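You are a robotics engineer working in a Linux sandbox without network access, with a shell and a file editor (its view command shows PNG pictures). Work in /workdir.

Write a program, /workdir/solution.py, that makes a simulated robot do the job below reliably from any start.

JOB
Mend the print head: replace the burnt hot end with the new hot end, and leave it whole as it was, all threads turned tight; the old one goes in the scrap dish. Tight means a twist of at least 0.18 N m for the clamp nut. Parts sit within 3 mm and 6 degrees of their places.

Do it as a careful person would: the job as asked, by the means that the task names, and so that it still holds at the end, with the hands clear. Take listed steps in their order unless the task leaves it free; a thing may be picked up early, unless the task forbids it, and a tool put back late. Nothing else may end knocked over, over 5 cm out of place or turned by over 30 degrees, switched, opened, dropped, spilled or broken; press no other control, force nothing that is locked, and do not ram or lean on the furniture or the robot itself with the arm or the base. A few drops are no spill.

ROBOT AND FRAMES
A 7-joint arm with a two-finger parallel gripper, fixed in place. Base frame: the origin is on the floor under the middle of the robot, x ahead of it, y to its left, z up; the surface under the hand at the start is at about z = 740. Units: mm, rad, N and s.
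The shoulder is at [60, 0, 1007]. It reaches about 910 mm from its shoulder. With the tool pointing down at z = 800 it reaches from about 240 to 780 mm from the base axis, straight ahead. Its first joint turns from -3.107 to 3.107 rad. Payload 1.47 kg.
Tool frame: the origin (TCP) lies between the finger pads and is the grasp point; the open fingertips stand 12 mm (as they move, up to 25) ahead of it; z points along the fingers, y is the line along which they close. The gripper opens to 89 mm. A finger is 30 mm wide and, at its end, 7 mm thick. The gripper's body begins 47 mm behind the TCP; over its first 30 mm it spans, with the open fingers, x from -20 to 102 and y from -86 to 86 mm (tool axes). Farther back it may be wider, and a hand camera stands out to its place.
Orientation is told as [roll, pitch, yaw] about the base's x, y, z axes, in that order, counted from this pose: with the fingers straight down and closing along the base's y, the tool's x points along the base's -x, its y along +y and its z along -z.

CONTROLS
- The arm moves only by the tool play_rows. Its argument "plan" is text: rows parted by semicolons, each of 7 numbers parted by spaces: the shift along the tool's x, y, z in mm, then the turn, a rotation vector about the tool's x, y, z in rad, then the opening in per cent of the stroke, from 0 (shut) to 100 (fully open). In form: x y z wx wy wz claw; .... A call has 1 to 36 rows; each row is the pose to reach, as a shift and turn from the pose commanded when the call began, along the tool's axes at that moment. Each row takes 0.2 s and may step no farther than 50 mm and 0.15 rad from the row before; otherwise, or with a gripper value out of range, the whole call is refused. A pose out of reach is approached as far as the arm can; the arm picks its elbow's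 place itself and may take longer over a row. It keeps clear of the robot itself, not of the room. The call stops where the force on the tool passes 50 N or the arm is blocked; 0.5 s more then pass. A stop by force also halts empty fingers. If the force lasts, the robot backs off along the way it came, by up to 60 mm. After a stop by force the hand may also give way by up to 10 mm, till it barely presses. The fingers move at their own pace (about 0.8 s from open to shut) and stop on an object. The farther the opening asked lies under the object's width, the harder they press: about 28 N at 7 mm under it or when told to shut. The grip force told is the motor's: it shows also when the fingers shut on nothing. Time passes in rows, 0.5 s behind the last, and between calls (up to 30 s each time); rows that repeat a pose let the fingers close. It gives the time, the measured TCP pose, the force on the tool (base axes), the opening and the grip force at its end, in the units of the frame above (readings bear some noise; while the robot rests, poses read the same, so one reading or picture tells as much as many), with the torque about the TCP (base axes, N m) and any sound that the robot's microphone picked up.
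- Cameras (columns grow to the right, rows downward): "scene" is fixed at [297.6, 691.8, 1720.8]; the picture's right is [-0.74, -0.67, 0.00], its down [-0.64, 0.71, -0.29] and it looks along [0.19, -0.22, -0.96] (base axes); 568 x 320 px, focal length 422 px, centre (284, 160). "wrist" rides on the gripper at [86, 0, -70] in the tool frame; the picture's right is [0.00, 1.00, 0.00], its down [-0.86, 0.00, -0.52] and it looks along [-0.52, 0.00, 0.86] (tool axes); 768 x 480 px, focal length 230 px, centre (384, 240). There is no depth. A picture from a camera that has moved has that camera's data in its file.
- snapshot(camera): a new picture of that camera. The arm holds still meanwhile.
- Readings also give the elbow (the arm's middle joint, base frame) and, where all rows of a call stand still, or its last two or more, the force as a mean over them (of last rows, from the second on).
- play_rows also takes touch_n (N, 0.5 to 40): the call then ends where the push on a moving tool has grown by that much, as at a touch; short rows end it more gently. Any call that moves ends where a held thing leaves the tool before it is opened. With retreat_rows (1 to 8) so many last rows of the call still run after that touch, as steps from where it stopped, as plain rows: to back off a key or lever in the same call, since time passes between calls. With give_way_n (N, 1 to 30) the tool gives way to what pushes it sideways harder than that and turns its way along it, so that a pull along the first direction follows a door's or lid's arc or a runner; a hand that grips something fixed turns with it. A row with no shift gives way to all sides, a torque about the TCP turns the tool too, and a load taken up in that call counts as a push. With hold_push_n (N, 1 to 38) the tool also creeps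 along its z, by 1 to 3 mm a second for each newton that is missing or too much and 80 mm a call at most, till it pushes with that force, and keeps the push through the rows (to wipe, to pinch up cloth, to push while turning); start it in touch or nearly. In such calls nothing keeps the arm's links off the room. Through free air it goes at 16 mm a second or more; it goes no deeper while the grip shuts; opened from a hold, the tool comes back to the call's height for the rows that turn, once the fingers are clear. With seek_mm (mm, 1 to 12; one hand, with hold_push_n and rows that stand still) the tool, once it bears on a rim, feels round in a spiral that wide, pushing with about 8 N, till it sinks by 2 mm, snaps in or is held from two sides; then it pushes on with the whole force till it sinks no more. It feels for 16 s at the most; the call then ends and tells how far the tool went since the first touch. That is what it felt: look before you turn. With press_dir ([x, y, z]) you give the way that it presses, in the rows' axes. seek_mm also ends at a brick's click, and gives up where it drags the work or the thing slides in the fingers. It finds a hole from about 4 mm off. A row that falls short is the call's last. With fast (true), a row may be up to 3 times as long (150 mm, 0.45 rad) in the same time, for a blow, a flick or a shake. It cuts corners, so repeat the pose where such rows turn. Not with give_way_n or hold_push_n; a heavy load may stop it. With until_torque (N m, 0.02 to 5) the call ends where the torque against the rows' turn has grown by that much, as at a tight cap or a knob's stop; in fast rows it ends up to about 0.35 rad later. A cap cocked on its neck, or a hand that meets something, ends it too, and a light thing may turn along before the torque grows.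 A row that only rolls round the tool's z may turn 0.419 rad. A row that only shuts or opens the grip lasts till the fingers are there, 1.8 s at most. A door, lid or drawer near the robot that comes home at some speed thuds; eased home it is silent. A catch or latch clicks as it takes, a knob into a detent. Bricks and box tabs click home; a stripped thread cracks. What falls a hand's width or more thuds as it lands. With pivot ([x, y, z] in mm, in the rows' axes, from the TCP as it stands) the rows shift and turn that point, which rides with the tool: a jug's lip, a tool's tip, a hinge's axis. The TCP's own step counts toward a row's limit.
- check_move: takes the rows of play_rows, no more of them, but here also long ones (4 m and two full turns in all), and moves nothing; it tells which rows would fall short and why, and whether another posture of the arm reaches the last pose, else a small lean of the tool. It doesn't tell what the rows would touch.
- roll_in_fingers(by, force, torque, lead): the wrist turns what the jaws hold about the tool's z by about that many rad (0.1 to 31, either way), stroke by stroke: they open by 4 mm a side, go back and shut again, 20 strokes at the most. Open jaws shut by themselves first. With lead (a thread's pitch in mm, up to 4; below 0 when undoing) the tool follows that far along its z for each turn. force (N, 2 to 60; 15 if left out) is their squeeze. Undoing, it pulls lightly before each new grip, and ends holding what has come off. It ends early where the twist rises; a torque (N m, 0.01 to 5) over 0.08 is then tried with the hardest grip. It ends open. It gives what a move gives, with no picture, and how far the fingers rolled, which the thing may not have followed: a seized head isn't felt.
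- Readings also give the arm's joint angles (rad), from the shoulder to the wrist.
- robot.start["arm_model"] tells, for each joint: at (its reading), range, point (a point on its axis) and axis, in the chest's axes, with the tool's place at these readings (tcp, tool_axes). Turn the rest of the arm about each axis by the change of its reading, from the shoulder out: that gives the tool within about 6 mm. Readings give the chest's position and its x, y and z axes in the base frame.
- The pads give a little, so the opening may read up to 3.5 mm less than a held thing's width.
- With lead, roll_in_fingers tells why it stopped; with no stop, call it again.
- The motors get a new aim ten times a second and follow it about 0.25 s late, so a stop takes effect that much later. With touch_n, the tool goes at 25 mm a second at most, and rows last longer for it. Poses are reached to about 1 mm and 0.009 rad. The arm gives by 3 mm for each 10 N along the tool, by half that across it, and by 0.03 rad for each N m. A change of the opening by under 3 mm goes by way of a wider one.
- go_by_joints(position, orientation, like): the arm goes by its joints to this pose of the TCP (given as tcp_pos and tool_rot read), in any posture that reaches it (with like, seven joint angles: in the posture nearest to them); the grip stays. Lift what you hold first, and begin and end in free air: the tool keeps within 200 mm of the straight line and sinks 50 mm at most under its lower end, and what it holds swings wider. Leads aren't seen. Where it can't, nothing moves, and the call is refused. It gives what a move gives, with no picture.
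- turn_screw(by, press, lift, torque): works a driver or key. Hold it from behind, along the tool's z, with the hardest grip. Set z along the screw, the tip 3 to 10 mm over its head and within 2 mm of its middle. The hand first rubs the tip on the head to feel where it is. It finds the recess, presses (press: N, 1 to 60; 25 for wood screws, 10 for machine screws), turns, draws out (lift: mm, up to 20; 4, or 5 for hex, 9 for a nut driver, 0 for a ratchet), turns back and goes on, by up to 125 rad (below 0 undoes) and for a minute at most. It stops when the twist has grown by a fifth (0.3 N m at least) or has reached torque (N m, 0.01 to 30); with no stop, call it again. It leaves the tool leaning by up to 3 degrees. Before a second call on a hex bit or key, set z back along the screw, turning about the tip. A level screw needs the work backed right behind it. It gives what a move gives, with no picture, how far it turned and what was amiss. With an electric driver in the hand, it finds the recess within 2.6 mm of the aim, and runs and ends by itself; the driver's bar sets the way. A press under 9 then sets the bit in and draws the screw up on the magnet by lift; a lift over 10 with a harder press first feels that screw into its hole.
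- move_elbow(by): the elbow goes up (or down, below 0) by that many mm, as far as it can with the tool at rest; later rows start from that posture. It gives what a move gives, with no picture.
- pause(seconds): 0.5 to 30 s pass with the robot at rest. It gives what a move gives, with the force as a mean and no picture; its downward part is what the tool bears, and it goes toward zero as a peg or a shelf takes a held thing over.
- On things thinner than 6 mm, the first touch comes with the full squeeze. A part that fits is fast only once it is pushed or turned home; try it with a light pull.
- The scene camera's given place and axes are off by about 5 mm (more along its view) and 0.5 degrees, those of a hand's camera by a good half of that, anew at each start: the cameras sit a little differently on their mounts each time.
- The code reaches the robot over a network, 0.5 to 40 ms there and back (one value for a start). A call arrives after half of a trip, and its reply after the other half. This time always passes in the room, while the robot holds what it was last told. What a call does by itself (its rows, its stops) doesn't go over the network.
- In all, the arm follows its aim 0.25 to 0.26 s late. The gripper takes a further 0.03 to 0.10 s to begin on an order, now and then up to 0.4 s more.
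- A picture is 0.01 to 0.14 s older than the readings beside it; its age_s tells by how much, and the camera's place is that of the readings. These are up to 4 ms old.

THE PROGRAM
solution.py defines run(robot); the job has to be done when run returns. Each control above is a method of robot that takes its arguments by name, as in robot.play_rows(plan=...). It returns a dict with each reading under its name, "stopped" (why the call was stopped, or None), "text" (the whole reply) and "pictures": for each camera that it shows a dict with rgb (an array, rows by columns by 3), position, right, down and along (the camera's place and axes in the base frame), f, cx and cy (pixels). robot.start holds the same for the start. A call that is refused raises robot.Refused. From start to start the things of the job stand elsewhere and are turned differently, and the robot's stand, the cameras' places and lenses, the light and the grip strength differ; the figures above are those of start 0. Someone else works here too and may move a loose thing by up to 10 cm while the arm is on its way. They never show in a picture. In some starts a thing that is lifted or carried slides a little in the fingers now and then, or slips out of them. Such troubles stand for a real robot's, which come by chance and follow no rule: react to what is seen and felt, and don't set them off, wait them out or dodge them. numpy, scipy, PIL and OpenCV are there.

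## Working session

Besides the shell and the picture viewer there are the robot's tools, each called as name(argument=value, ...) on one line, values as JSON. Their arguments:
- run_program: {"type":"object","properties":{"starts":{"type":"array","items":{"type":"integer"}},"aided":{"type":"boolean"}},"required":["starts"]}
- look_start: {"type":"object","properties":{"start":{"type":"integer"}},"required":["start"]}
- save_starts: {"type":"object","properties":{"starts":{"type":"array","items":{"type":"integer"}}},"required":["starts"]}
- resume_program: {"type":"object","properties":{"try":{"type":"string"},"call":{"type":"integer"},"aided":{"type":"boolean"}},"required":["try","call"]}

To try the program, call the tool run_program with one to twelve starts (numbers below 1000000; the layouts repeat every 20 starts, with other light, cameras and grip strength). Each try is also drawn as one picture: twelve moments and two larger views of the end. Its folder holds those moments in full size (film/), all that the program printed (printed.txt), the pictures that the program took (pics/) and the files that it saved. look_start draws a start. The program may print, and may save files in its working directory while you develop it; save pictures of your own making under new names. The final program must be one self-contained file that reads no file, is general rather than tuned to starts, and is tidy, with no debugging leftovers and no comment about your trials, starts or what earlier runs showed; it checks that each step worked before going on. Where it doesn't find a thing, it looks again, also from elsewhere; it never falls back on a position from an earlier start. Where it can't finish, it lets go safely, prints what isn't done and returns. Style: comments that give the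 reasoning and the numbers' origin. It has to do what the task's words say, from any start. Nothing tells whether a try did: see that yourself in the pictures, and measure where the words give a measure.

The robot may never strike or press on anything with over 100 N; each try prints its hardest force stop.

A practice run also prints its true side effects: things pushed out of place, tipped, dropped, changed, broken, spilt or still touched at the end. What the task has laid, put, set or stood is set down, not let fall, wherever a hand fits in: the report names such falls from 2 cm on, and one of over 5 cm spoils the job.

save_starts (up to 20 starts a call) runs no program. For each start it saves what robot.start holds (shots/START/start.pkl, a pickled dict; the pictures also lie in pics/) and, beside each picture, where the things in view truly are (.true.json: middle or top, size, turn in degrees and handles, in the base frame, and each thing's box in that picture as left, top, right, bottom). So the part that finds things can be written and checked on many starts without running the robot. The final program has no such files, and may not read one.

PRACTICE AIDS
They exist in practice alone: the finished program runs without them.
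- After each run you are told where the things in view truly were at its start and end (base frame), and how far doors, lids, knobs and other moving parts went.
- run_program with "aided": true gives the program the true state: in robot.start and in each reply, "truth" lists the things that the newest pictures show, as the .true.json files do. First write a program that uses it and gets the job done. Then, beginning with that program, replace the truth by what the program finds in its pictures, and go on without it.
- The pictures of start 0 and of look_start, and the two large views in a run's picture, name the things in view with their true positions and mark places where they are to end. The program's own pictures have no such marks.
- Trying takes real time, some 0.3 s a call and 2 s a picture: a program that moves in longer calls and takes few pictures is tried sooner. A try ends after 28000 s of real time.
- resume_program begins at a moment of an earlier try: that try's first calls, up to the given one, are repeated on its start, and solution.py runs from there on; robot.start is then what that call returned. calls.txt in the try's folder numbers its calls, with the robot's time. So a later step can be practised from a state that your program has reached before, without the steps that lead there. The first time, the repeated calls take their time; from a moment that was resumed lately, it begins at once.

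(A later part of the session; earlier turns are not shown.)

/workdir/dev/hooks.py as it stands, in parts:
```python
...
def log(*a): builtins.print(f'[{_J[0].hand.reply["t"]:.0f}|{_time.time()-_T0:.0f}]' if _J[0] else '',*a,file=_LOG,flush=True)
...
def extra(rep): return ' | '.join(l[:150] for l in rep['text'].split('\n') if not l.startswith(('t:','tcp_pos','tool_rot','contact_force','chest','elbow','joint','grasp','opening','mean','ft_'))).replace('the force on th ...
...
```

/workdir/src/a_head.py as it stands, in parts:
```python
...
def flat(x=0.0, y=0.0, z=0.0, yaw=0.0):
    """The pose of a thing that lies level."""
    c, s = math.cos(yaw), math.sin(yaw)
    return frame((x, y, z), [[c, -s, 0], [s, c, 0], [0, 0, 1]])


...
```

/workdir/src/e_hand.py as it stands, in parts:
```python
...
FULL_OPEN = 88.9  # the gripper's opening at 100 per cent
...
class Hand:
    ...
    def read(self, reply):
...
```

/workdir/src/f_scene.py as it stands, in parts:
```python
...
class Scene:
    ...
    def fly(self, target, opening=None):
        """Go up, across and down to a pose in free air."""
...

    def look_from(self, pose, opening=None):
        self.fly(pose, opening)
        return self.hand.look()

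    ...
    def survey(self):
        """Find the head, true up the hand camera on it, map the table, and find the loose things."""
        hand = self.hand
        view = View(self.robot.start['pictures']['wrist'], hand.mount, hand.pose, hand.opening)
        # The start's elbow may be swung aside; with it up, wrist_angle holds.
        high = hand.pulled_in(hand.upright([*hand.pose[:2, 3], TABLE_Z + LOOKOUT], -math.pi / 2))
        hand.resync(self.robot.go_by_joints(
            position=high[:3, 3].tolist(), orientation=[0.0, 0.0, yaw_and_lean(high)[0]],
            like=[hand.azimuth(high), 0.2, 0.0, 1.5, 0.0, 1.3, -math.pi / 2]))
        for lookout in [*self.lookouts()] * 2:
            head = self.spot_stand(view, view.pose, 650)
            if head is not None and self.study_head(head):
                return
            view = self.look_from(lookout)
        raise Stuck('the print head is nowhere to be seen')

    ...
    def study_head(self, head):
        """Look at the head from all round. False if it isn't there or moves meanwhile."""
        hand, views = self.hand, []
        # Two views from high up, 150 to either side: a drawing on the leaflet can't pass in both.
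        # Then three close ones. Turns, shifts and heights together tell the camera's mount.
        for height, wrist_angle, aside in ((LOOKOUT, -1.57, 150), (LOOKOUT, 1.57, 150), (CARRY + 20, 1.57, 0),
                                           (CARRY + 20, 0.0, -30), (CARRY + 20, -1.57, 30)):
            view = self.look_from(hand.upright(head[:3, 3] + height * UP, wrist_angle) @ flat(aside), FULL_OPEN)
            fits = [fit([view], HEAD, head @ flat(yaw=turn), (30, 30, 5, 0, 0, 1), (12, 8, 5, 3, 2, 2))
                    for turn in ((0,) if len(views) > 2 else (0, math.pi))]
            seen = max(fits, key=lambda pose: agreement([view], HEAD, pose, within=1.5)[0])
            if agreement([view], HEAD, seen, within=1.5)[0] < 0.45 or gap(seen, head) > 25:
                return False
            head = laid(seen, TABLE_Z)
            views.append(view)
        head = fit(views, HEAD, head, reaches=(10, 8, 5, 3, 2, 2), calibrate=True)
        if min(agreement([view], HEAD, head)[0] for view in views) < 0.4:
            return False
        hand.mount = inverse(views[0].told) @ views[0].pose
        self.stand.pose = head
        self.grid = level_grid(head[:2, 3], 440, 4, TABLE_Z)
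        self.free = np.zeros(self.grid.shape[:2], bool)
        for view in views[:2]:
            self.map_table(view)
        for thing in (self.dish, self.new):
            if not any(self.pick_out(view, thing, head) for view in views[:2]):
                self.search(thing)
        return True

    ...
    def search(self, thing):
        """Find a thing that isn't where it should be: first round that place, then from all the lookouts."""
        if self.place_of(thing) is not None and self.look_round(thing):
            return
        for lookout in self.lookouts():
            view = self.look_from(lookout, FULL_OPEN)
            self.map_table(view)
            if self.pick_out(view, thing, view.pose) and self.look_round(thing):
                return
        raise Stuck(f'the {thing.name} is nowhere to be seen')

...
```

```bash
cd /workdir && cat dev/hooks.py dev/y4.py dev/build.sh dev/util.py; ls runs | tail -20
```

```text
# ---- development logging
import builtins, time as _time, traceback as _tb, pickle, random
_LOG=open('log.txt','w')
_T0=_time.time()
_J=[None]
def log(*a): builtins.print(f'[{_J[0].hand.reply["t"]:.0f}|{_time.time()-_T0:.0f}]' if _J[0] else '',*a,file=_LOG,flush=True)
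def print(*a): log('PRINT',*a); builtins.print(*a)
np.set_printoptions(precision=2,suppress=True,linewidth=200)
def desc(p): return 'None' if p is None else f'{p[:3,3]} y{math.degrees(yaw_of(p)):.1f} t{math.degrees(math.acos(np.clip(p[2,2],-1,1))):.1f}'
def extra(rep): return ' | '.join(l[:150] for l in rep['text'].split('\n') if not l.startswith(('t:','tcp_pos','tool_rot','contact_force','chest','elbow','joint','grasp','opening','mean','ft_'))).replace('the force on the tool changed by as much as was asked; the commanded pose now lies on the row\'s line, as far along as the tool got','touch')[:260]
_N=[0]; _TR=[[]]; _VIEWS=[]
class _Rob:
    def __init__(s,r): s.r=r; s.start=r.start; s.Refused=r.Refused
    def __getattr__(s,n):
        f=getattr(s.r,n)
        def g(**k):
            rep=f(**k); _N[0]+=1
            if n=='snapshot': _TR[0]=rep.get('truth',[])
            elif n!='check_move':
                e=extra(rep)
                if e or VERBOSE or 'hold_push_n' in k: log(f'   #{_N[0]} {n}',{a:b for a,b in k.items() if a not in('plan','like','position','orientation')},rep['tcp_pos'],'F',rep.get('mean force',rep['contact_force']),'o',rep['opening'],'q7',rep['joint angles'][6],e)
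            return rep
        return g
VERBOSE=False
_init=Job.__init__
def _i(s,r): _init(s,_Rob(r)); _J[0]=s; random.seed(int(1000*sum(r.start['tcp_pos']))+int(r.start['pictures']['wrist']['rgb'].sum()))
Job.__init__=_i
_look=Hand.look
def _l(s):
    v=_look(s); v.n=_N[0]; j=_J[0]; v.truth=_TR[0]
    cv2.imwrite(f'v{v.n:03d}.png',v.rgb[...,::-1].astype(np.uint8))
    _VIEWS.append(dict(n=v.n,told=v.told,f=v.f,centre=v.centre,tool=s.pose,opening=s.opening,mount=s.mount,truth=_TR[0],held=j.held and j.held.name,grasp=j.grasp,fitted=[t.name for t in j.things if t.fitted],ctx=list(_CTX),places={t.name:(j.place_of(t) if j.stand.pose is not None else None) for t in j.things})); pickle.dump(_VIEWS,open('views.pkl','wb'))
    return v
Hand.look=_l
_NAMES={'stand':'print head stand','cowl':'fan cowl','fan':'cooling fan','first nut':'clamp nut','second nut':'clamp nut'}
def truth_of(thing,near):
    c=[t for v in _VIEWS[-3:] for t in v['truth'] if t['name']==_NAMES.get(thing.name,thing.name) and 'centre' in t][::-1]
    c=[t for t in _TR[0] if t['name']==_NAMES.get(thing.name,thing.name) and 'centre' in t] or c
    if not c: return ''
    t=min(c,key=lambda t:np.linalg.norm(np.array(t['centre'][:2])-near[:2,3])); p=np.array(t['centre'],float)
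    if 'hot' in thing.name: y=math.radians(t['yaw']); p[:2]+=10*np.array([-math.sin(y),math.cos(y)])
    p-=near[:3,2]*{'stand':25.5,'cowl':21,'fan':5,'clamp bar':8,'scrap dish':14}.get(thing.name,7)
    return f'TRUE {p} y{t["yaw"]} t{t["tilt"]}'
_measure=Job.measure
def _m(s,view,thing,spread=ON_TABLE,**k):
    guess=s.place_of(thing); r=_measure(s,view,thing,spread,**k); o=s.others(thing)
    p=r if r is not None else fit([view],thing.model,guess,spread,others=o); a=agreement([view],thing.model,p,o)
    log(f'  pic{view.n} {thing.name}',desc(p),f'd{(inverse(guess)@p)[:3,3]} ag {a[0]:.2f}/{a[1]}','' if r is not None else 'REJECTED',truth_of(thing,p)); return r
Job.measure=_m
_CTX=[]
def _trace(name,after=None):
    f=getattr(Job,name)
    def g(s,*a,**k):
        names=[x.name for x in a if isinstance(x,Thing)]
        if not after or name=='look_round': log(f'#{_N[0]}',name,*names)
        _CTX.append((name,*names))
        try: r=f(s,*a,**k)
        finally: _CTX.pop()
        if after: log('  ->',name,*names,after(s,r,*a))
        return r
    setattr(Job,name,g)
for _n in('take_off','put_on','scrap','park','unscrew','screw_on','insert'): _trace(_n)
_trace('spot_stand',lambda s,r,*a:desc(r))
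_trace('study_head',lambda s,r,*a:f'{r} {desc(s.stand.pose)} mount {s.hand.mount[:3,3]} {1000*Rotation.from_matrix(s.hand.mount[:3,:3]).as_rotvec()}')
_trace('best_match',lambda s,r,v,t,*a:f'{desc(r)} {agreement(v,t.model,r,s.others(t)) if r is not None else ""} {truth_of(t,r if r is not None else s.place_of(t) if s.place_of(t) is not None else flat())}')
_trace('look_round',lambda s,r,t:f'{r} fitted {t.fitted} {desc(s.place_of(t))} stand {desc(s.stand.pose)}')
_trace('set_down',lambda s,r,g:f'{r} {s.place_of(s.held)[2,3]-g[2,3]:.1f}')
_trace('take_hold',lambda s,r,t:f'{r} tool {desc(s.hand.pose)} grasp {s.grasp[:3,3]} o {s.pinched}')
_hos=Job.height_over_seat
def _h(s,part):
    e=inverse(s.stand.pose@part.seat)@s.place_of(part); log('   over seat',desc(e),'F',s.hand.force); return _hos(s,part)
Job.height_over_seat=_h
_run=run
def run(robot):
    try: _run(robot)
    except Exception: log(_tb.format_exc()); builtins.print(_tb.format_exc()[-600:])
    j=_J[0]
    if j.free is not None: cv2.imwrite('free.png',(j.free[::-1]*255).astype(np.uint8))
    log('end')
# forced slips: the fingers open for a moment, somewhere in the first seconds of a carry
_play=Hand.play
_S=dict(left=None,budget=0)
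SLIP_SHARE=1.0
_lift=Job.lift
def _lf(s,part):
    _S['left']=None
    if _S['budget']>0 and random.random()<SLIP_SHARE: _S['left']=random.randint(*SLIP_ROWS.get(part.name if part.fitted else 'loose',(3,14)))
    return _lift(s,part)
SLIP_ROWS={'cowl':(8,15),'clamp bar':(4,12),'loose':(6,20)}
Job.lift=_lf
_att=Job.attempt
def _a(s,*a):
    _S['budget']=1; return _att(s,*a)
Job.attempt=_a
def _p(s,poses,opening=None,**o):
    j=_J[0]
    if j and j.held and _S['left'] is not None and 'hold_push_n' not in o:
        if _S['left']<len(poses):
            i=_S['left']; _S['left']=None; _S['budget']-=1; asked=s.asked
            ps=list(poses[:i+2]); ps+=[ps[-1]]*(i+5-len(ps))
            ws=[asked]*i+[min(88,j.pinched+10)]*4+[asked]
            log('FORCED SLIP',j.held.name,'at',(inverse(j.stand.pose)@poses[i]@j.grasp)[:3,3],'row',i,'of',len(poses))
            return _play(s,ps,ws)
        _S['left']-=len(poses)
    return _play(s,poses,opening,**o)
Hand.play=_p
_print=print
def print(*a): (log if a[0].startswith('Trying') else _print)(*a)
#!/bin/sh
# build.sh [extra dev files]
cd /workdir && cat src/*.py dev/hooks.py "$@" > solution.py && python3 -m py_compile solution.py && (python3 -m pyflakes solution.py 2>/dev/null | head)
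import cv2,json,glob,numpy as np,math
def load(run,n):
    d=sorted(glob.glob(f'/workdir/runs/{run}*'))[0]
    f=glob.glob(f'{d}/pics/{int(n):03d}_wrist.png')[0]
    p=json.load(open(f[:-3]+'json'))
    for k in('position','right','down','along'): p[k]=np.array(p[k])
    p['rgb']=cv2.imread(f)[...,::-1].copy(); return p
def proj(p,X):
    d=X-p['position']; z=d@p['along']
    return np.stack([p['cx']+p['f']*(d@p['right'])/z,p['cy']+p['f']*(d@p['down'])/z],-1)
def rect(p,c,yaw,z,hw,hh,s,grid=10):
    u,v=np.meshgrid(np.arange(-hw*s,hw*s+1)/s,np.arange(hh*s,-hh*s-1,-1)/s)
    cs,sn=math.cos(yaw),math.sin(yaw)
    X=np.stack([c[0]+cs*u-sn*v,c[1]+sn*u+cs*v,np.full_like(u,z)],-1)
    m=(proj(p,X)-0.5).astype(np.float32)
    im=cv2.remap(p['rgb'],m[...,0],m[...,1],cv2.INTER_CUBIC)[...,::-1].copy()
    if grid:
        for x in range(-hw//grid*grid,hw+1,grid):
            for y in range(-hh//grid*grid,hh+1,grid):
                cv2.drawMarker(im,(int((x+hw)*s),int((hh-y)*s)),(0,255,0) if x or y else (0,0,255),cv2.MARKER_CROSS,5,1)
    return im
def sheet(ims,nc,f='/tmp/m.png'):
    ims=list(ims); h=max(i.shape[0] for i in ims); w=max(i.shape[1] for i in ims)
    ims=[cv2.copyMakeBorder(i,0,h-i.shape[0],0,w-i.shape[1],cv2.BORDER_CONSTANT) for i in ims]
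    while len(ims)%nc: ims.append(ims[0]*0)
    cv2.imwrite(f,np.vstack([np.hstack(ims[i:i+nc]) for i in range(0,len(ims),nc)]))
import types
def src(*names):
    ns={}
    for f in sorted(glob.glob('/workdir/src/*.py')):
        if not names or f.split('/')[-1][0] in names: exec(compile(open(f).read(),f,'exec'),ns)
    return ns
def tool_from(p):
    C=np.eye(4); C[:3,:3]=np.array([p['right'],p['down'],p['along']]).T; C[:3,3]=p['position']
    M=np.eye(4); M[:3,:3]=np.array([[0,1,0],[-0.8567,0,-0.5159],[-0.5159,0,0.8567]]).T; M[:3,3]=[85.8,0,-70.3]
    return C@np.linalg.inv(M)
def draw(S,v,model,pose,others=(),s=3,pad=15,box=None):
    pts,n,t,off=S['match_edges'](v,model,pose,2,others)
    px=v.project(S['apply'](pose,pts)) if len(pts) else v.project(pose[None,:3,3])
    if box: c=v.project(pose[:3,3]+[0,0,10]); lo=(c-box).astype(int).clip(0); hi=lo+2*box
    else: lo=(px.min(0)-pad).astype(int).clip(0); hi=(px.max(0)+pad).astype(int)
    im=cv2.resize(v.rgb[lo[1]:hi[1],lo[0]:hi[0],::-1].astype(np.uint8),None,fx=s,fy=s,interpolation=cv2.INTER_CUBIC)
    for p,o in zip(px,off):
        q=((p-lo+0.5)*s-0.5)
        cv2.circle(im,(int(round(q[0])),int(round(q[1]))),1,(0,255,0) if abs(o)<1 else (0,0,255),-1)
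    return im
import pickle
def views(S,run):
    d=sorted(glob.glob(f'/workdir/runs/{run}'))[0]; out={}
    old=[f for f in sorted(glob.glob(d+'/pics/*_wrist.json'))]
    for r in pickle.load(open(d+'/views.pkl','rb')):
        if 'told' in r:
            f=glob.glob(f'{d}/**/v{r["n"]:03d}.png',recursive=True)
            if not f: continue
            t=r['told']; p=dict(rgb=cv2.imread(f[0])[...,::-1],position=t[:3,3],right=t[:3,0],down=t[:3,1],along=t[:3,2],f=r['f'],cx=r['centre'][0]+.5,cy=r['centre'][1]+.5)
        else:
            c=S['apply'](r['tool'],[85.8,0,-70.3]); m=[f for f in old if np.linalg.norm(json.load(open(f))['position']-c)<0.45]
            if not m: continue
            old.remove(m[0]); p=load(run,m[0][-14:-11])
        v=S['View'](p,r['mount'],r['tool'],r['opening']); v.rec=r; out[r['n']]=v
    return out
014_start9
015_start13
015_start3
015_start5
016_start3
017_start13
017_start3
017_start5
018_start20
018_start21
018_start22
018_start24
018_start26
018_start27
018_start28
018_start30
018_start34
018_start35
018_start38
018_start39
```

```bash
cd /workdir && python3 - <<'E'
import re
p='src/f_scene.py'; s=open(p).read()
s=s.replace('''    def look_from(self, pose, opening=None):
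        self.fly(pose, opening)
''','''    def look_from(self, pose, opening=FULL_OPEN):
        self.fly(pose, None if self.held else opening)
''')
s=s.replace("wrist_angle) @ flat(aside), FULL_OPEN)","wrist_angle) @ flat(aside))")
s=s.replace("self.look_from(lookout, FULL_OPEN)","self.look_from(lookout)")
open(p,'w').write(s)
p='dev/hooks.py'; s=open(p).read()
s=s.replace("                e=extra(rep)\n","                e=extra(rep)\n                if 'heard' in rep['text']: log('   KEYS',{a:b for a,b in rep.items() if a not in('text','pictures','truth') and ('snap' in str(b) or 'thud' in str(b) or 'hear' in a or 'sound' in a)})\n")
open(p,'w').write(s)
E
grep -n "FULL_OPEN" src/f_scene.py; grep -h "heard" runs/018_start20/log.txt | head -3; dev/build.sh dev/y4.py; ls runs/018_start20 | head -20
```

```text
124:    def look_from(self, pose, opening=FULL_OPEN):
[37|69]    #20 play_rows {} [443.5, 486.8, 836.8] F [0.2, -0.2, -0.6] T 0.01 o 55.9 q7 -0.438 heard: pop
[690|1168]    #258 play_rows {'touch_n': 6} [442.6, 485.8, 797.5] F [0.0, -1.3, -0.5] T -0.03 o 55.6 q7 -0.265 heard: snap | stopped in row 9: touch
calls.txt
film
film.png
free.png
log.txt
pics
plays.txt
printed.txt
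solution.py
v003.png
v006.png
v009.png
v011.png
v013.png
v016.png
v023.png
v028.png
v031.png
v038.png
v043.png
```

run_program(starts=[41,42,43,44,45,46,47,48], aided=true)

```text
start 41: the program ran to its end; ended at 704 s after 277 calls; force stops 0; side effects: none; picture: runs/019_start41/film.png
truly, at the start (base frame, mm): print head stand middle [527.0, 13.0, 765.0], turned -126.0 degrees; new hot end middle [529.0, 304.0, 747.0], turned -122.0 degrees; cooling fan middle [527.0, 13.0, 785.0], turned -126.0 degrees; fan cowl middle [527.0, 13.0, 779.0], turned -126.0 degrees; burnt hot end middle [519.0, 19.0, 765.0], turned -126.0 degrees; dish top [687.0, -32.0, 744.0], turned -87.0 degrees; scrap dish middle [687.0, -32.0, 754.0], turned -87.0 degrees
truly, at the end (base frame, mm): print head stand middle [526.0, 13.0, 765.0], turned -126.0 degrees; new hot end middle [519.0, 18.0, 765.0], turned -126.0 degrees; clamp bar middle [527.0, 13.0, 780.0], turned -126.0 degrees; cooling fan middle [456.0, -130.0, 745.0], turned -149.0 degrees; clamp nut middle [566.0, 50.0, 793.0], turned -87.0 degrees; clamp nut middle [521.0, 173.0, 747.0], turned -8.0 degrees; fan cowl middle [410.0, 112.0, 761.0], turned -123.0 degrees; burnt hot end middle [686.0, -32.0, 751.0], turned -177.0 degrees; dish top [687.0, -32.0, 744.0], turned -87.0 degrees; scrap dish middle [687.0, -32.0, 754.0], turned -87.0 degrees; print head leaflet middle [855.0, 56.0, 873.0], turned -89.0 degrees
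Stopped: the first nut is nowhere to be seen. Not done: fit the first nut; fit the second nut; fit the fan; fit the cowl.

start 42: the program ran to its end; ended at 734 s after 251 calls; force stops 0; side effects: none; picture: runs/019_start42/film.png
truly, at the start (base frame, mm): print head stand middle [602.0, -74.0, 765.0], turned -99.0 degrees; new hot end middle [536.0, 239.0, 747.0], turned 75.0 degrees; cooling fan middle [602.0, -74.0, 785.0], turned -99.0 degrees; fan cowl middle [602.0, -74.0, 779.0], turned -99.0 degrees; burnt hot end middle [593.0, -72.0, 765.0], turned -99.0 degrees; dish top [791.0, -44.0, 744.0], turned -88.0 degrees
truly, at the end (base frame, mm): print head stand middle [601.0, -74.0, 765.0], turned -99.0 degrees; new hot end middle [566.0, 147.0, 747.0], turned 22.0 degrees; clamp bar middle [611.0, 110.0, 748.0], turned -100.0 degrees; cooling fan middle [478.0, -82.0, 745.0], turned -115.0 degrees; clamp nut middle [505.0, 52.0, 747.0], turned 134.0 degrees; clamp nut middle [474.0, -162.0, 747.0], turned 132.0 degrees; fan cowl middle [348.0, -59.0, 761.0], turned -100.0 degrees; burnt hot end middle [792.0, -42.0, 751.0], turned -178.0 degrees; dish top [791.0, -44.0, 744.0], turned -88.0 degrees; short spacer middle [645.0, 410.0, 745.0], turned -90.0 degrees; pillar middle [595.0, 460.0, 757.0], turned -90.0 degrees; long spacer middle [695.0, 410.0, 751.0], turned -90.0 degrees; pillar middle [645.0, 460.0, 757.0], turned -90.0 degrees; scrap dish middle [791.0, -44.0, 754.0], turned -88.0 degrees; pillar middle [695.0, 460.0, 757.0], turned -90.0 degrees; thumb nut middle [750.0, 410.0, 747.0], turned -90.0 degrees
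Stopped: row 1 steps farther than a row can; nothing moved. Not done: fit the new hot end; fit the clamp bar; fit the first nut; fit the second nut; fit the fan; fit the cowl.
While setting down: the new hot end slipped out of the fingers.

start 43: the program ran to its end; ended at 1151 s after 488 calls; force stops 0; side effects: none; picture: runs/019_start43/film.png
truly, at the start (base frame, mm): print head stand middle [636.0, 58.0, 765.0], turned -98.0 degrees; new hot end middle [464.0, -37.0, 747.0], turned -103.0 degrees; cooling fan middle [636.0, 58.0, 785.0], turned -98.0 degrees; fan cowl middle [636.0, 58.0, 779.0], turned -98.0 degrees; burnt hot end middle [626.0, 59.0, 765.0], turned -98.0 degrees; dish top [570.0, -187.0, 744.0], turned -102.0 degrees; short spacer middle [495.0, 360.0, 745.0], turned -90.0 degrees; short spacer middle [545.0, 360.0, 745.0], turned -90.0 degrees; pillar middle [495.0, 410.0, 757.0], turned -90.0 degrees; long spacer middle [595.0, 360.0, 751.0], turned -90.0 degrees; pillar middle [545.0, 410.0, 757.0], turned -90.0 degrees; pillar middle [595.0, 410.0, 757.0], turned -90.0 degrees; thumb nut middle [650.0, 360.0, 747.0], turned -90.0 degrees; pillar middle [645.0, 410.0, 757.0], turned -90.0 degrees; scrap dish middle [570.0, -187.0, 754.0], turned -102.0 degrees; thumb nut middle [700.0, 405.0, 747.0], turned -90.0 degrees
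truly, at the end (base frame, mm): 
Stopped: the first nut can not be brought into a good grip. Not done: fit the first nut; fit the second nut; fit the fan; fit the cowl.

start 44: the program ran to its end; ended at 1153 s after 443 calls; force stops 0; side effects: none; picture: runs/019_start44/film.png
truly, at the start (base frame, mm): print head stand middle [463.0, 393.0, 765.0], turned -56.0 degrees; new hot end middle [507.0, 563.0, 747.0], turned 129.0 degrees; clamp bar middle [463.0, 393.0, 780.0], turned -56.0 degrees; cooling fan middle [463.0, 393.0, 785.0], turned -56.0 degrees; fan cowl middle [463.0, 393.0, 779.0], turned -56.0 degrees; burnt hot end middle [455.0, 387.0, 765.0], turned -56.0 degrees; dish top [651.0, 273.0, 744.0], turned -70.0 degrees; scrap dish middle [651.0, 273.0, 754.0], turned -70.0 degrees
truly, at the end (base frame, mm): print head stand middle [463.0, 393.0, 765.0], turned -56.0 degrees; new hot end middle [454.0, 388.0, 765.0], turned -56.0 degrees; clamp bar middle [462.0, 393.0, 780.0], turned -55.0 degrees; cooling fan middle [419.0, 237.0, 745.0], turned -65.0 degrees; clamp nut middle [524.0, 253.0, 747.0], turned 107.0 degrees; clamp nut middle [487.0, 198.0, 747.0], turned 36.0 degrees; fan cowl middle [330.0, 318.0, 761.0], turned -51.0 degrees; burnt hot end middle [651.0, 267.0, 751.0], turned 20.0 degrees; dish top [651.0, 273.0, 744.0], turned -70.0 degrees; scrap dish middle [651.0, 273.0, 754.0], turned -70.0 degrees; print head leaflet middle [870.0, 370.0, 873.0], turned -87.0 degrees; short spacer middle [545.0, 760.0, 745.0], turned -90.0 degrees; short spacer middle [495.0, 760.0, 745.0], turned -90.0 degrees; long spacer middle [595.0, 760.0, 751.0], turned -90.0 degrees
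Stopped: the same step keeps going wrong. Not done: fit the clamp bar; fit the first nut; fit the second nut; fit the fan; fit the cowl.

start 45: the program ran to its end; ended at 992 s after 380 calls; force stops 0; side effects: none; picture: runs/019_start45/film.png
truly, at the start (base frame, mm): print head stand middle [720.0, 237.0, 765.0], turned -86.0 degrees; new hot end middle [625.0, 385.0, 747.0], turned -169.0 degrees; cooling fan middle [720.0, 237.0, 785.0], turned -86.0 degrees; fan cowl middle [720.0, 237.0, 779.0], turned -86.0 degrees; burnt hot end middle [710.0, 237.0, 765.0], turned -86.0 degrees; dish top [641.0, 9.0, 744.0], turned -74.0 degrees
truly, at the end (base frame, mm): 
Stopped: the same step keeps going wrong. Not done: take off the second nut; take off the clamp bar; put the burnt hot end into the scrap dish; fit the new hot end; fit the clamp bar; fit the first nut; fit the second nut; fit the fan; fit the cowl.

start 46: the program ran to its end; ended at 392 s after 145 calls; force stops 0; side effects: none; picture: runs/019_start46/film.png
truly, at the start (base frame, mm): print head stand middle [573.0, 46.0, 765.0], turned -65.0 degrees; new hot end middle [726.0, 319.0, 747.0], turned 171.0 degrees; clamp bar middle [573.0, 46.0, 780.0], turned -65.0 degrees; cooling fan middle [573.0, 46.0, 785.0], turned -65.0 degrees; fan cowl middle [573.0, 46.0, 779.0], turned -65.0 degrees; burnt hot end middle [564.0, 42.0, 765.0], turned -65.0 degrees; dish top [747.0, -16.0, 744.0], turned -103.0 degrees; scrap dish middle [747.0, -16.0, 754.0], turned -103.0 degrees
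truly, at the end (base frame, mm): print head stand middle [573.0, 46.0, 765.0], turned -65.0 degrees; new hot end middle [726.0, 319.0, 747.0], turned 171.0 degrees; clamp bar middle [620.0, -138.0, 748.0], turned -86.0 degrees; cooling fan middle [505.0, -95.0, 745.0], turned -82.0 degrees; clamp nut middle [460.0, 155.0, 747.0], turned 29.0 degrees; clamp nut middle [674.0, 98.0, 747.0], turned 25.0 degrees; fan cowl middle [436.0, 13.0, 761.0], turned -98.0 degrees; burnt hot end middle [620.0, 25.0, 765.0], turned -108.0 degrees; dish top [747.0, -16.0, 744.0], turned -103.0 degrees; scrap dish middle [747.0, -16.0, 754.0], turned -103.0 degrees; long spacer middle [695.0, 460.0, 751.0], turned -90.0 degrees; short spacer middle [645.0, 460.0, 745.0], turned -90.0 degrees; short spacer middle [595.0, 460.0, 745.0], turned -90.0 degrees; print head leaflet middle [968.0, 101.0, 873.0], turned -89.0 degrees; thumb nut middle [750.0, 460.0, 747.0], turned -90.0 degrees; pillar middle [645.0, 510.0, 757.0], turned -90.0 degrees
Stopped: row 1 steps farther than a row can; nothing moved. Not done: put the burnt hot end into the scrap dish; fit the new hot end; fit the clamp bar; fit the first nut; fit the second nut; fit the fan; fit the cowl.
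While setting down: the burnt hot end slipped out of the fingers.

start 47: the program ran to its end; ended at 1168 s after 402 calls; force stops 0; side effects: none; picture: runs/019_start47/film.png
truly, at the start (base frame, mm): print head stand middle [492.0, 137.0, 765.0], turned -72.0 degrees; new hot end middle [678.0, 94.0, 747.0], turned -160.0 degrees; clamp bar middle [492.0, 137.0, 780.0], turned -72.0 degrees; cooling fan middle [493.0, 137.0, 785.0], turned -72.0 degrees; fan cowl middle [492.0, 137.0, 779.0], turned -72.0 degrees; burnt hot end middle [483.0, 134.0, 765.0], turned -72.0 degrees; dish top [578.0, -90.0, 744.0], turned -64.0 degrees; short spacer middle [495.0, 410.0, 745.0], turned -90.0 degrees; pillar middle [495.0, 460.0, 757.0], turned -90.0 degrees; short spacer middle [545.0, 410.0, 745.0], turned -90.0 degrees; pillar middle [545.0, 460.0, 757.0], turned -90.0 degrees
truly, at the end (base frame, mm): print head stand middle [492.0, 137.0, 765.0], turned -72.0 degrees; new hot end middle [483.0, 134.0, 765.0], turned -72.0 degrees; clamp bar middle [492.0, 138.0, 780.0], turned -72.0 degrees; cooling fan middle [492.0, 138.0, 785.0], turned -72.0 degrees; fan cowl middle [492.0, 137.0, 779.0], turned -72.0 degrees; burnt hot end middle [581.0, -96.0, 751.0], turned 27.0 degrees; dish top [579.0, -90.0, 744.0], turned -64.0 degrees; scrap dish middle [579.0, -90.0, 754.0], turned -64.0 degrees; print head leaflet middle [855.0, 26.0, 873.0], turned -91.0 degrees; thumb nut middle [700.0, 455.0, 747.0], turned -90.0 degrees
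The new hot end is in, the head is whole and tight, and the burnt one is in the scrap dish.

start 48: the program ran to its end; ended at 961 s after 359 calls; force stops 0; side effects: none; picture: runs/019_start48/film.png
truly, at the start (base frame, mm): print head stand middle [701.0, 105.0, 765.0], turned -126.0 degrees; new hot end middle [527.0, 67.0, 747.0], turned 137.0 degrees; clamp bar middle [701.0, 105.0, 780.0], turned -126.0 degrees; cooling fan middle [701.0, 105.0, 785.0], turned -126.0 degrees; fan cowl middle [701.0, 105.0, 779.0], turned -126.0 degrees; burnt hot end middle [694.0, 111.0, 765.0], turned -126.0 degrees; dish top [732.0, -105.0, 744.0], turned -103.0 degrees; scrap dish middle [732.0, -105.0, 754.0], turned -103.0 degrees; short spacer middle [545.0, 410.0, 745.0], turned -90.0 degrees
truly, at the end (base frame, mm): print head stand middle [701.0, 105.0, 765.0], turned -126.0 degrees; new hot end middle [693.0, 111.0, 765.0], turned -126.0 degrees; clamp bar middle [702.0, 105.0, 780.0], turned -126.0 degrees; cooling fan middle [600.0, 151.0, 745.0], turned -120.0 degrees; clamp nut middle [642.0, 217.0, 747.0], turned -38.0 degrees; clamp nut middle [537.0, 148.0, 747.0], turned -32.0 degrees; fan cowl middle [585.0, -32.0, 761.0], turned -135.0 degrees; burnt hot end middle [751.0, -80.0, 762.0], turned -5.0 degrees; dish top [732.0, -105.0, 744.0], turned -103.0 degrees; print head leaflet middle [920.0, 33.0, 873.0], turned -90.0 degrees; scrap dish middle [732.0, -105.0, 754.0], turned -103.0 degrees; thumb nut middle [700.0, 410.0, 747.0], turned -90.0 degrees; long spacer middle [645.0, 410.0, 751.0], turned -90.0 degrees; short spacer middle [595.0, 410.0, 745.0], turned -90.0 degrees; short spacer middle [545.0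, 410.0, 745.0], turned -90.0 degrees; thumb nut middle [750.0, 455.0, 747.0], turned -90.0 degrees
Stopped: the same step keeps going wrong. Not done: fit the clamp bar; fit the first nut; fit the second nut; fit the fan; fit the cowl.
```

```bash
cd /workdir && for s in 41 42 43 44 45 46 47 48; do echo "== $s"; grep -E "FORCED|Trying|look_round .* (True|False)|PRINT" runs/019_start$s/log.txt | cut -c1-170 | head -42; done | head -220; grep -h KEYS runs/019_start41/log.txt | head -3
```

```text
== 41
[36|32] FORCED SLIP cowl at [ -13.35 -152.69   71.8 ] row 6 of 7
[39|34] Trying again: the cowl slipped out of the fingers.
[50|57]   -> look_round cowl True fitted False [410.   111.79 740.  ] y-122.8 t0.0 stand [526.32  13.54 740.  ] y-125.9 t0.0
[70|67] FORCED SLIP fan at [148.53  32.99  84.5 ] row 6 of 8
[74|69] Trying again: the fan slipped out of the fingers.
[84|124]   -> look_round fan True fitted False [ 455.94 -130.09  740.  ] y-148.8 t0.0 stand [526.1   12.94 740.  ] y-125.7 t0.0
[185|194] FORCED SLIP first nut at [ 44.6  115.87  76.7 ] row 0 of 14
[187|195] Trying again: the first nut slipped out of the fingers.
[197|210]   -> look_round first nut True fitted False [594.56 -91.14 740.  ] y0.2 t0.0 stand [526.41  13.06 740.  ] y-125.5 t0.0
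[287|285] FORCED SLIP second nut at [-128.16  -96.39   72.82] row 1 of 14
[290|286] Trying again: the second nut slipped out of the fingers.
[300|301]   -> look_round second nut True fitted False [519.51 173.64 740.  ] y0.1 t0.0 stand [526.28  13.69 740.  ] y-125.7 t0.0
[320|312] FORCED SLIP clamp bar at [168.4  -90.19  84.8 ] row 7 of 9
[323|315] Trying again: the clamp bar slipped out of the fingers.
[334|331]   -> look_round clamp bar True fitted False [355.7  -80.32 740.  ] y-140.2 t0.0 stand [525.06  13.18 740.  ] y-125.8 t0.0
[353|342] FORCED SLIP burnt hot end at [-14.18  46.82  77.3 ] row 3 of 11
[355|343] Trying again: the burnt hot end slipped out of the fingers.
[366|436]   -> look_round burnt hot end True fitted False [552.01   5.82 759.01] y-136.6 t1.0 stand [526.22  13.17 740.  ] y-125.7 t0.0
[455|501] FORCED SLIP new hot end at [ 0.03  0.12 47.69] row 5 of 9
[458|503] Trying again: the new hot end slipped out of the fingers.
[469|617]   -> look_round new hot end True fitted True [526.26  13.34 758.  ] y-125.7 t0.0 stand [526.26  13.34 740.  ] y-125.7 t0.0
[531|660] FORCED SLIP clamp bar at [ 70.35 -33.24  85.4 ] row 6 of 11
[534|664] Trying again: the clamp bar slipped out of the fingers.
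[546|684]   -> look_round clamp bar True fitted False [421.49 -47.6  750.63] y-130.5 t10.9 stand [526.09  13.4  740.  ] y-125.8 t0.0
[611|748] FORCED SLIP first nut at [-44.   0.  57.] row 5 of 6
[621|767] Trying again: the first nut slipped out of the fingers.
[632|784]   -> look_round first nut False fitted False [553.56  49.15 801.  ] y15.8 t0.3 stand [526.22  13.07 740.  ] y-125.7 t0.0
[692|846]   -> look_round first nut False fitted False [684.76 -75.46 740.  ] y-0.0 t0.0 stand [526.35  12.91 740.  ] y-125.7 t0.0
[692|846] PRINT Stopped: the first nut is nowhere to be seen. Not done: fit the first nut; fit the second nut; fit the fan; fit the cowl.
== 42
[43|40] FORCED SLIP cowl at [  31.81 -152.89   71.7 ] row 6 of 7
[46|41] Trying again: the cowl slipped out of the fingers.
[56|64]   -> look_round cowl True fitted False [347.38 -59.86 740.  ] y-99.7 t0.0 stand [601.31 -73.77 740.  ] y-98.9 t0.0
[76|77] FORCED SLIP fan at [ 13.29 -61.1   83.9 ] row 3 of 8
[79|79] Trying again: the fan slipped out of the fingers.
[89|124]   -> look_round fan True fitted False [526.55 -83.18 748.01] y-113.6 t18.4 stand [601.16 -73.97 740.  ] y-98.9 t0.0
[122|162]   -> look_round fan True fitted False [526.71 -83.28 747.95] y-113.4 t19.0 stand [601.24 -74.13 740.  ] y-98.9 t0.0
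[240|251] FORCED SLIP first nut at [-92.16 -82.51  80.8 ] row 3 of 7
[243|253] Trying again: the first nut slipped out of the fingers.
[254|269]   -> look_round first nut True fitted False [508.85  54.31 735.33] y0.3 t1.5 stand [600.67 -73.57 740.  ] y-98.4 t0.0
[294|301]   -> look_round first nut True fitted False [505.14  49.82 735.48] y0.2 t2.4 stand [600.62 -73.47 740.  ] y-98.5 t0.0
[294|301] Trying again: the first nut does not lie flat.
[407|390] FORCED SLIP second nut at [ 54.48 -18.99  82.26] row 1 of 9
[409|391] Trying again: the second nut slipped out of the fingers.
[420|421]   -> look_round second nut True fitted True [ 593.9  -117.58  780.  ] y-98.6 t0.0 stand [600.47 -74.07 740.  ] y-98.6 t0.0
[528|514] FORCED SLIP clamp bar at [-67.71  -8.43  85.2 ] row 3 of 10
[530|516] Trying again: the clamp bar slipped out of the fingers.
[540|543]   -> look_round clamp bar True fitted False [605.33 -24.99 767.37] y-107.2 t22.7 stand [600.65 -74.18 740.  ] y-98.6 t0.0
[566|558] Trying again: the clamp bar slipped out of the fingers.
[576|587]   -> look_round clamp bar True fitted False [609.96 109.66 740.  ] y-99.7 t0.0 stand [600.8  -73.71 740.  ] y-98.7 t0.0
[594|599] FORCED SLIP burnt hot end at [-45.8  124.06  77.14] row 10 of 17
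[598|602] Trying again: the burnt hot end slipped out of the fingers.
[609|681]   -> look_round burnt hot end True fitted False [705.57 -85.02 740.  ] y-33.4 t0.0 stand [600.81 -74.45 740.  ] y-98.6 t0.0
[660|792]   -> look_round burnt hot end True fitted False [ 710.85 -167.98  740.  ] y-28.5 t0.0 stand [600.8  -74.56 740.  ] y-98.6 t0.0
[725|841] FORCED SLIP new hot end at [-205.24  -82.3    76.2 ] row 10 of 20
[729|845] PRINT Stopped: row 1 steps farther than a row can; nothing moved. Not done: fit the new hot end; fit the clamp bar; fit the first nut; fit the second nut; fit t
[730|846] PRINT While setting down: the new hot end slipped out of the fingers.
== 43
[38|37] FORCED SLIP cowl at [-10.21 -38.54  70.6 ] row 1 of 7
[41|39] Trying again: the cowl slipped out of the fingers.
[51|59]   -> look_round cowl False fitted False [560.57  88.95 810.  ] y-92.5 t0.2 stand [635.99  57.88 740.  ] y-97.6 t0.0
[86|114]   -> look_round cowl True fitted False [625.4   61.02 769.75] y-96.7 t33.1 stand [636.25  58.15 740.  ] y-97.6 t0.0
[106|124] Trying again: the fingers did not get round the cowl.
[117|143]   -> look_round cowl False fitted False [626.68  61.05 770.57] y-96.4 t33.1 stand [636.25  58.15 740.  ] y-97.6 t0.0
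[144|165]   -> look_round cowl True fitted False [606.75  51.57 725.64] y-97.8 t5.0 stand [636.25  58.15 740.  ] y-97.6 t0.0
[169|178] Trying again: the fingers did not get round the cowl.
[179|192]   -> look_round cowl True fitted True [636.25  58.15 758.  ] y-97.6 t0.0 stand [636.25  58.15 740.  ] y-97.6 t0.0
[214|219] FORCED SLIP fan at [-145.89  -27.06   84.5 ] row 7 of 8
[217|221] Trying again: the fan slipped out of the fingers.
[228|244]   -> look_round fan True fitted False [629.06 203.19 740.  ] y-78.7 t0.0 stand [636.73  58.11 740.  ] y-97.6 t0.0
[325|317] FORCED SLIP first nut at [-136.04 -102.76   72.51] row 1 of 14
[327|318] Trying again: the first nut slipped out of the fingers.
[337|333]   -> look_round first nut True fitted False [550.75 206.55 740.  ] y0.3 t0.0 stand [636.09  58.65 740.  ] y-97.5 t0.0
[425|404] FORCED SLIP second nut at [139.77  71.38  71.27] row 1 of 14
[428|405] Trying again: the second nut slipped out of the fingers.
[438|433]   -> look_round second nut True fitted False [703.72 -75.75 735.24] y0.2 t2.4 stand [635.79  57.58 740.  ] y-97.5 t0.0
[477|469]   -> look_round second nut True fitted False [688.6  -89.51 735.21] y0.2 t0.3 stand [635.54  57.3  740.  ] y-97.3 t0.0
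[477|469] Trying again: the second nut does not lie flat.
[520|515]   -> look_round second nut True fitted False [688.12 -91.18 735.27] y0.3 t0.1 stand [635.57  57.41 740.  ] y-97.3 t0.0
[520|515] Trying again: the second nut does not lie flat.
[564|570]   -> look_round second nut True fitted False [687.92 -89.83 735.48] y0.3 t1.2 stand [635.65  57.2  740.  ] y-97.3 t0.0
[564|570] Trying again: the second nut does not lie flat.
[609|604] FORCED SLIP clamp bar at [-22.76 -29.82  84.5 ] row 2 of 11
[611|606] Trying again: the clamp bar slipped out of the fingers.
[622|626]   -> look_round clamp bar True fitted False [629.28  64.01 784.71] y-95.8 t47.8 stand [636.12  58.19 740.  ] y-97.7 t0.0
[667|661] FORCED SLIP burnt hot end at [109.68 -14.    77.3 ] row 6 of 15
[670|664] Trying again: the burnt hot end slipped out of the fingers.
[681|751]   -> look_round burnt hot end True fitted False [617.22 -36.43 746.92] y-96.2 t26.6 stand [635.58  57.9  740.  ] y-97.6 t0.0
[770|826] FORCED SLIP new hot end at [ 0.03  0.03 64.53] row 2 of 10
[772|827] Trying again: the new hot end slipped out of the fingers.
[784|892]   -> look_round new hot end True fitted False [623.91  60.55 764.15] y-96.6 t17.5 stand [635.98  58.04 740.  ] y-97.6 t0.0
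[866|950] FORCED SLIP clamp bar at [ 0.   0.  84.2] row 12 of 13
[870|954] Trying again: the clamp bar slipped out of the fingers.
[881|970]   -> look_round clamp bar True fitted False [637.25  61.27 790.79] y-97.5 t0.1 stand [635.92  58.04 740.  ] y-97.6 t0.0
[943|1023] FORCED SLIP first nut at [-67.23 -25.87  81.9 ] row 6 of 10
[946|1025] Trying again: the first nut slipped out of the fingers.
[956|1042]   -> look_round first nut True fitted False [612.92 180.45 741.9 ] y0.1 t28.9 stand [636.15  57.85 740.  ] y-97.6 t0.0
[1002|1085]   -> look_round first nut True fitted False [552.39 206.   735.66] y0.3 t1.1 stand [636.01  58.38 740.  ] y-97.7 t0.0
[1048|1132]   -> look_round first nut True fitted False [552.07 206.39 735.58] y0.2 t1.5 stand [635.88  58.28 740.  ] y-97.7 t0.0
[1096|1175]   -> look_round first nut True fitted False [553.14 208.12 735.68] y0.2 t2.6 stand [635.93  58.51 740.  ] y-97.7 t0.0
== 44
[34|35] FORCED SLIP cowl at [-0.03  0.13 60.41] row 8 of 9
[38|38] Trying again: the cowl slipped out of the fingers.
[48|64]   -> look_round cowl True fitted True [462.99 392.96 758.  ] y-55.9 t0.0 stand [462.99 392.96 740.  ] y-55.9 t0.0
[89|92] FORCED SLIP fan at [ 108.95 -117.71   83.5 ] row 8 of 9
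[93|95] Trying again: the fan slipped out of the fingers.
[103|148]   -> look_round fan True fitted False [418.66 236.74 740.  ] y-65.2 t0.0 stand [462.53 392.4  740.  ] y-56.0 t0.0
[200|218] FORCED SLIP first nut at [-43.89  -0.23  66.92] row 3 of 4
[202|220] Trying again: the first nut slipped out of the fingers.
[214|236]   -> look_round first nut True fitted True [437.8  429.29 780.  ] y-55.8 t0.0 stand [462.55 392.9  740.  ] y-55.8 t0.0
[388|382] FORCED SLIP second nut at [162.41 -81.88  81.78] row 6 of 10
[392|384] Trying again: the second nut slipped out of the fingers.
[402|409]   -> look_round second nut True fitted False [486.54 199.05 740.  ] y0.2 t0.0 stand [462.33 392.29 740.  ] y-55.6 t0.0
[422|421] FORCED SLIP clamp bar at [ 0.62 -0.29 56.16] row 4 of 5
[425|423] Trying again: the clamp bar slipped out of the fingers.
[435|451]   -> look_round clamp bar True fitted False [495.48 342.86 746.47] y-144.5 t3.4 stand [462.23 392.87 740.  ] y-55.7 t0.0
[455|462] Trying again: the fingers did not get round the clamp bar.
[468|480]   -> look_round clamp bar True fitted False [427.33 442.36 746.58] y-145.5 t7.0 stand [462.46 392.59 740.  ] y-55.7 t0.0
[489|492] Trying again: the fingers did not get round the clamp bar.
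[501|515]   -> look_round clamp bar True fitted True [462.13 392.84 772.  ] y-55.6 t0.0 stand [462.13 392.84 740.  ] y-55.6 t0.0
[542|544] FORCED SLIP burnt hot end at [-0.2   0.27 77.8 ] row 1 of 14
[544|546] Trying again: the burnt hot end slipped out of the fingers.
[556|647]   -> look_round burnt hot end True fitted True [462.26 392.8  758.  ] y-55.7 t0.0 stand [462.26 392.8  740.  ] y-55.7 t0.0
[620|696] FORCED SLIP new hot end at [ 12.28 -66.82  78.4 ] row 9 of 17
[624|700] Trying again: the new hot end slipped out of the fingers.
[635|793]   -> look_round new hot end True fitted False [413.94 360.3  752.32] y101.7 t11.0 stand [462.  392.7 740. ] y-55.6 t0.0
[728|884]   -> look_round clamp bar True fitted False [296.01 616.83 740.  ] y-31.9 t0.0 stand [461.76 393.11 740.  ] y-55.7 t0.0
[757|906] FORCED SLIP clamp bar at [-0.04  0.04 52.58] row 0 of 19
[758|907] Trying again: the clamp bar slipped out of the fingers.
[769|922]   -> look_round clamp bar True fitted False [417.05 394.   743.8 ] y-56.1 t1.0 stand [462.14 392.86 740.  ] y-55.7 t0.0
[790|935] Trying again: the fingers did not get round the clamp bar.
[801|951]   -> look_round clamp bar True fitted False [496.68 342.   746.11] y-145.7 t4.7 stand [462.23 392.77 740.  ] y-55.7 t0.0
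[817|960] Trying again: something is in the way.
[829|972]   -> look_round stand True fitted False [462.09 392.98 740.  ] y-55.7 t0.0 stand [462.09 392.98 740.  ] y-55.7 t0.0
[841|984]   -> look_round scrap dish True fitted False [649.48 273.71 740.  ] y109.7 t0.0 stand [462.76 392.8  740.  ] y-55.4 t0.0
[854|993] Trying again: something is in the way.
[866|1004]   -> look_round stand True fitted False [462.24 392.98 740.  ] y-55.7 t0.0 stand [462.24 392.98 740.  ] y-55.7 t0.0
[878|1017]   -> look_round scrap dish True fitted False [649.48 273.57 740.  ] y109.9 t0.0 stand [462.73 392.73 740.  ] y-55.6 t0.0
[891|1024] Trying again: something is in the way.
[903|1033]   -> look_round stand True fitted False [462.22 392.91 740.  ] y-55.7 t0.0 stand [462.22 392.91 740.  ] y-55.7 t0.0
[915|1047]   -> look_round scrap dish True fitted False [649.53 273.5  740.  ] y109.7 t0.0 stand [462.89 392.8  740.  ] y-55.5 t0.0
[927|1055] Trying again: something is in the way.
[940|1066]   -> look_round stand True fitted False [462.11 392.88 740.  ] y-55.7 t0.0 stand [462.11 392.88 740.  ] y-55.7 t0.0
== 45
[37|33] Trying again: the cowl slipped out of the fingers.
[37|33] Trying again: the arm was stopped in flight: stopped in row 1: the held thing left the tool; the commanded pose is now the measured one.
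[48|59]   -> look_round cowl True fitted True [720.37 237.35 758.  ] y-86.1 t0.0 stand [720.37 237.35 740.  ] y-86.1 t0.0
[69|71] FORCED SLIP cowl at [  3.26 -76.47  72.2 ] row 2 of 7
[72|72] Trying again: the cowl slipped out of the fingers.
[82|102]   -> look_round cowl True fitted False [603.28 229.29 740.  ] y-88.0 t0.0 stand [718.61 237.03 740.  ] y-86.1 t0.0
[105|115] FORCED SLIP fan at [  13.53 -205.76   74.19] row 1 of 14
[107|116] Trying again: the fan slipped out of the fingers.
[118|148]   -> look_round fan True fitted False [517.1  211.23 740.  ] y-56.4 t0.0 stand [718.51 236.91 740.  ] y-86.4 t0.0
[213|215] FORCED SLIP first nut at [ 117.47 -159.92   82.25] row 8 of 9
[216|218] Trying again: the first nut slipped out of the fingers.
[226|234]   -> look_round first nut True fitted False [568.6  109.93 740.  ] y0.2 t0.0 stand [718.64 236.42 740.  ] y-86.3 t0.0
[318|306] FORCED SLIP second nut at [ -73.9  -195.63   72.37] row 1 of 14
[320|307] Trying again: the second nut slipped out of the fingers.
[330|323]   -> look_round second nut True fitted False [519.53 360.48 735.39] y0.1 t1.7 stand [718.05 237.09 740.  ] y-85.5 t0.0
[376|361]   -> look_round second nut True fitted False [520.16 298.25 735.35] y0.2 t3.0 stand [718.32 237.13 740.  ] y-85.6 t0.0
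[376|361] Trying again: the second nut does not lie flat.
[422|413]   -> look_round second nut True fitted False [518.62 295.98 735.36] y0.1 t4.1 stand [718.24 236.92 740.  ] y-85.7 t0.0
[422|413] Trying again: the second nut does not lie flat.
[463|451]   -> look_round second nut True fitted False [514.39 300.04 739.69] y4.3 t21.6 stand [718.29 237.11 740.  ] y-85.8 t0.0
[463|451] Trying again: the second nut does not lie flat.
[492|477]   -> look_round second nut True fitted False [519.43 297.17 734.64] y0.1 t4.9 stand [718.29 237.13 740.  ] y-85.5 t0.0
[518|511]   -> look_round second nut True fitted False [518.06 296.9  735.72] y0.1 t1.0 stand [718.25 237.26 740.  ] y-85.5 t0.0
[564|565]   -> look_round second nut True fitted False [520.68 296.93 735.11] y0.2 t5.4 stand [718.16 237.15 740.  ] y-85.6 t0.0
[564|565] Trying again: the second nut does not lie flat.
[595|606]   -> look_round second nut True fitted False [520.14 296.95 735.27] y-0.1 t3.3 stand [717.9  237.23 740.  ] y-85.6 t0.0
[636|649]   -> look_round second nut True fitted False [517.05 297.96 736.7 ] y0.4 t7.5 stand [718.06 237.27 740.  ] y-85.5 t0.0
[636|649] Trying again: the second nut does not lie flat.
[667|685]   -> look_round second nut True fitted False [520.1  296.83 735.37] y0.2 t4.7 stand [718.49 237.06 740.  ] y-85.7 t0.0
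[706|735]   -> look_round second nut True fitted False [512.56 300.17 740.13] y1.5 t24.2 stand [718.49 237.22 740.  ] y-85.6 t0.0
[706|735] Trying again: the second nut does not lie flat.
[732|762]   -> look_round second nut True fitted False [517.84 297.02 734.74] y0.0 t3.7 stand [718.38 237.19 740.  ] y-85.5 t0.0
[771|801]   -> look_round second nut True fitted False [518.86 297.72 735.07] y-0.2 t3.9 stand [718.46 237.12 740.  ] y-85.7 t0.0
[771|801] Trying again: the second nut does not lie flat.
[817|850]   -> look_round second nut True fitted False [514.01 298.56 740.  ] y4.4 t24.7 stand [718.2  237.27 740.  ] y-85.6 t0.0
[817|850] Trying again: the second nut does not lie flat.
[848|868] Trying again: the fingers did not get round the second nut.
[858|888]   -> look_round second nut True fitted False [514.34 300.55 740.09] y0.4 t19.3 stand [718.27 236.94 740.  ] y-85.6 t0.0
[904|924]   -> look_round second nut True fitted False [524.43 298.32 735.12] y0.2 t2.9 stand [718.5  237.16 740.  ] y-85.6 t0.0
[904|924] Trying again: the second nut does not lie flat.
[934|952]   -> look_round second nut True fitted False [498.97 347.31 735.55] y0.2 t1.7 stand [718.64 237.2  740.  ] y-85.7 t0.0
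[981|994]   -> look_round second nut True fitted False [520.29 298.95 734.83] y0.2 t4.2 stand [718.39 237.17 740.  ] y-85.6 t0.0
== 46
[36|33] FORCED SLIP cowl at [ 12.48 -76.81  71.8 ] row 2 of 7
[39|34] Trying again: the cowl slipped out of the fingers.
[48|56]   -> look_round cowl True fitted False [435.12  12.62 740.  ] y-98.2 t0.0 stand [572.2   45.46 740.  ] y-64.8 t0.0
[69|67] FORCED SLIP fan at [-0.25  0.12 84.3 ] row 1 of 8
[71|68] Trying again: the fan slipped out of the fingers.
[81|122]   -> look_round fan True fitted True [572.55  45.76 780.  ] y-64.9 t0.0 stand [572.55  45.76 740.  ] y-64.9 t0.0
[199|209] FORCED SLIP first nut at [-145.15  -55.58   63.39] row 3 of 14
[202|210] Trying again: the first nut slipped out of the fingers.
[212|224]   -> look_round first nut True fitted False [458.63 154.99 740.  ] y0.4 t0.0 stand [571.63  45.88 740.  ] y-64.6 t0.0
[298|293] FORCED SLIP second nut at [ -4.33 112.58  82.8 ] row 6 of 7
[301|295] Trying again: the second nut slipped out of the fingers.
[310|311]   -> look_round second nut True fitted False [673.25  97.42 740.  ] y0.3 t0.0 stand [572.6   46.08 740.  ] y-64.7 t0.0
[332|323] FORCED SLIP clamp bar at [149.73 -27.86  84.  ] row 5 of 9
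[335|325] Trying again: the clamp bar slipped out of the fingers.
[344|340]   -> look_round clamp bar True fitted False [605.07 -84.18 749.46] y-82.2 t8.8 stand [572.93  45.34 740.  ] y-64.9 t0.0
[383|366] FORCED SLIP burnt hot end at [49.29 44.57 77.8 ] row 7 of 20
[387|368] PRINT Stopped: row 1 steps farther than a row can; nothing moved. Not done: put the burnt hot end into the scrap dish; fit the new hot end; fit the clamp bar; f
[389|369] PRINT While setting down: the burnt hot end slipped out of the fingers.
== 47
[36|38] FORCED SLIP cowl at [   5.59 -152.84   71.9 ] row 6 of 7
[39|39] Trying again: the cowl slipped out of the fingers.
[49|61]   -> look_round cowl True fitted False [348.11  83.92 740.  ] y-73.0 t0.0 stand [492.4  137.66 740.  ] y-72.3 t0.0
[70|73] FORCED SLIP fan at [ 1.09 91.27 84.2 ] row 4 of 8
[73|76] Trying again: the fan slipped out of the fingers.
[83|114]   -> look_round fan True fitted False [584.08 143.47 740.  ] y-67.9 t0.0 stand [492.77 137.77 740.  ] y-72.1 t0.0
[178|179] FORCED SLIP first nut at [ 24.67 -23.09  82.37] row 3 of 11
[181|181] Trying again: the first nut slipped out of the fingers.
[191|193]   -> look_round first nut True fitted False [476.32 130.55 780.18] y0.0 t1.4 stand [492.65 137.77 740.  ] y-72.1 t0.0
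[294|282] FORCED SLIP second nut at [-55.33 115.04  82.35] row 5 of 7
[297|284] Trying again: the second nut slipped out of the fingers.
[307|297]   -> look_round second nut True fitted False [591.1  235.09 740.  ] y0.4 t0.0 stand [492.77 137.74 740.  ] y-72.1 t0.0
[325|306] FORCED SLIP clamp bar at [-0.51  0.1  56.83] row 4 of 5
[34|32]    KEYS {'heard': 'pop'}
[185|195]    KEYS {'heard': 'thud'}
[320|315]    KEYS {'heard': 'thud'}
```

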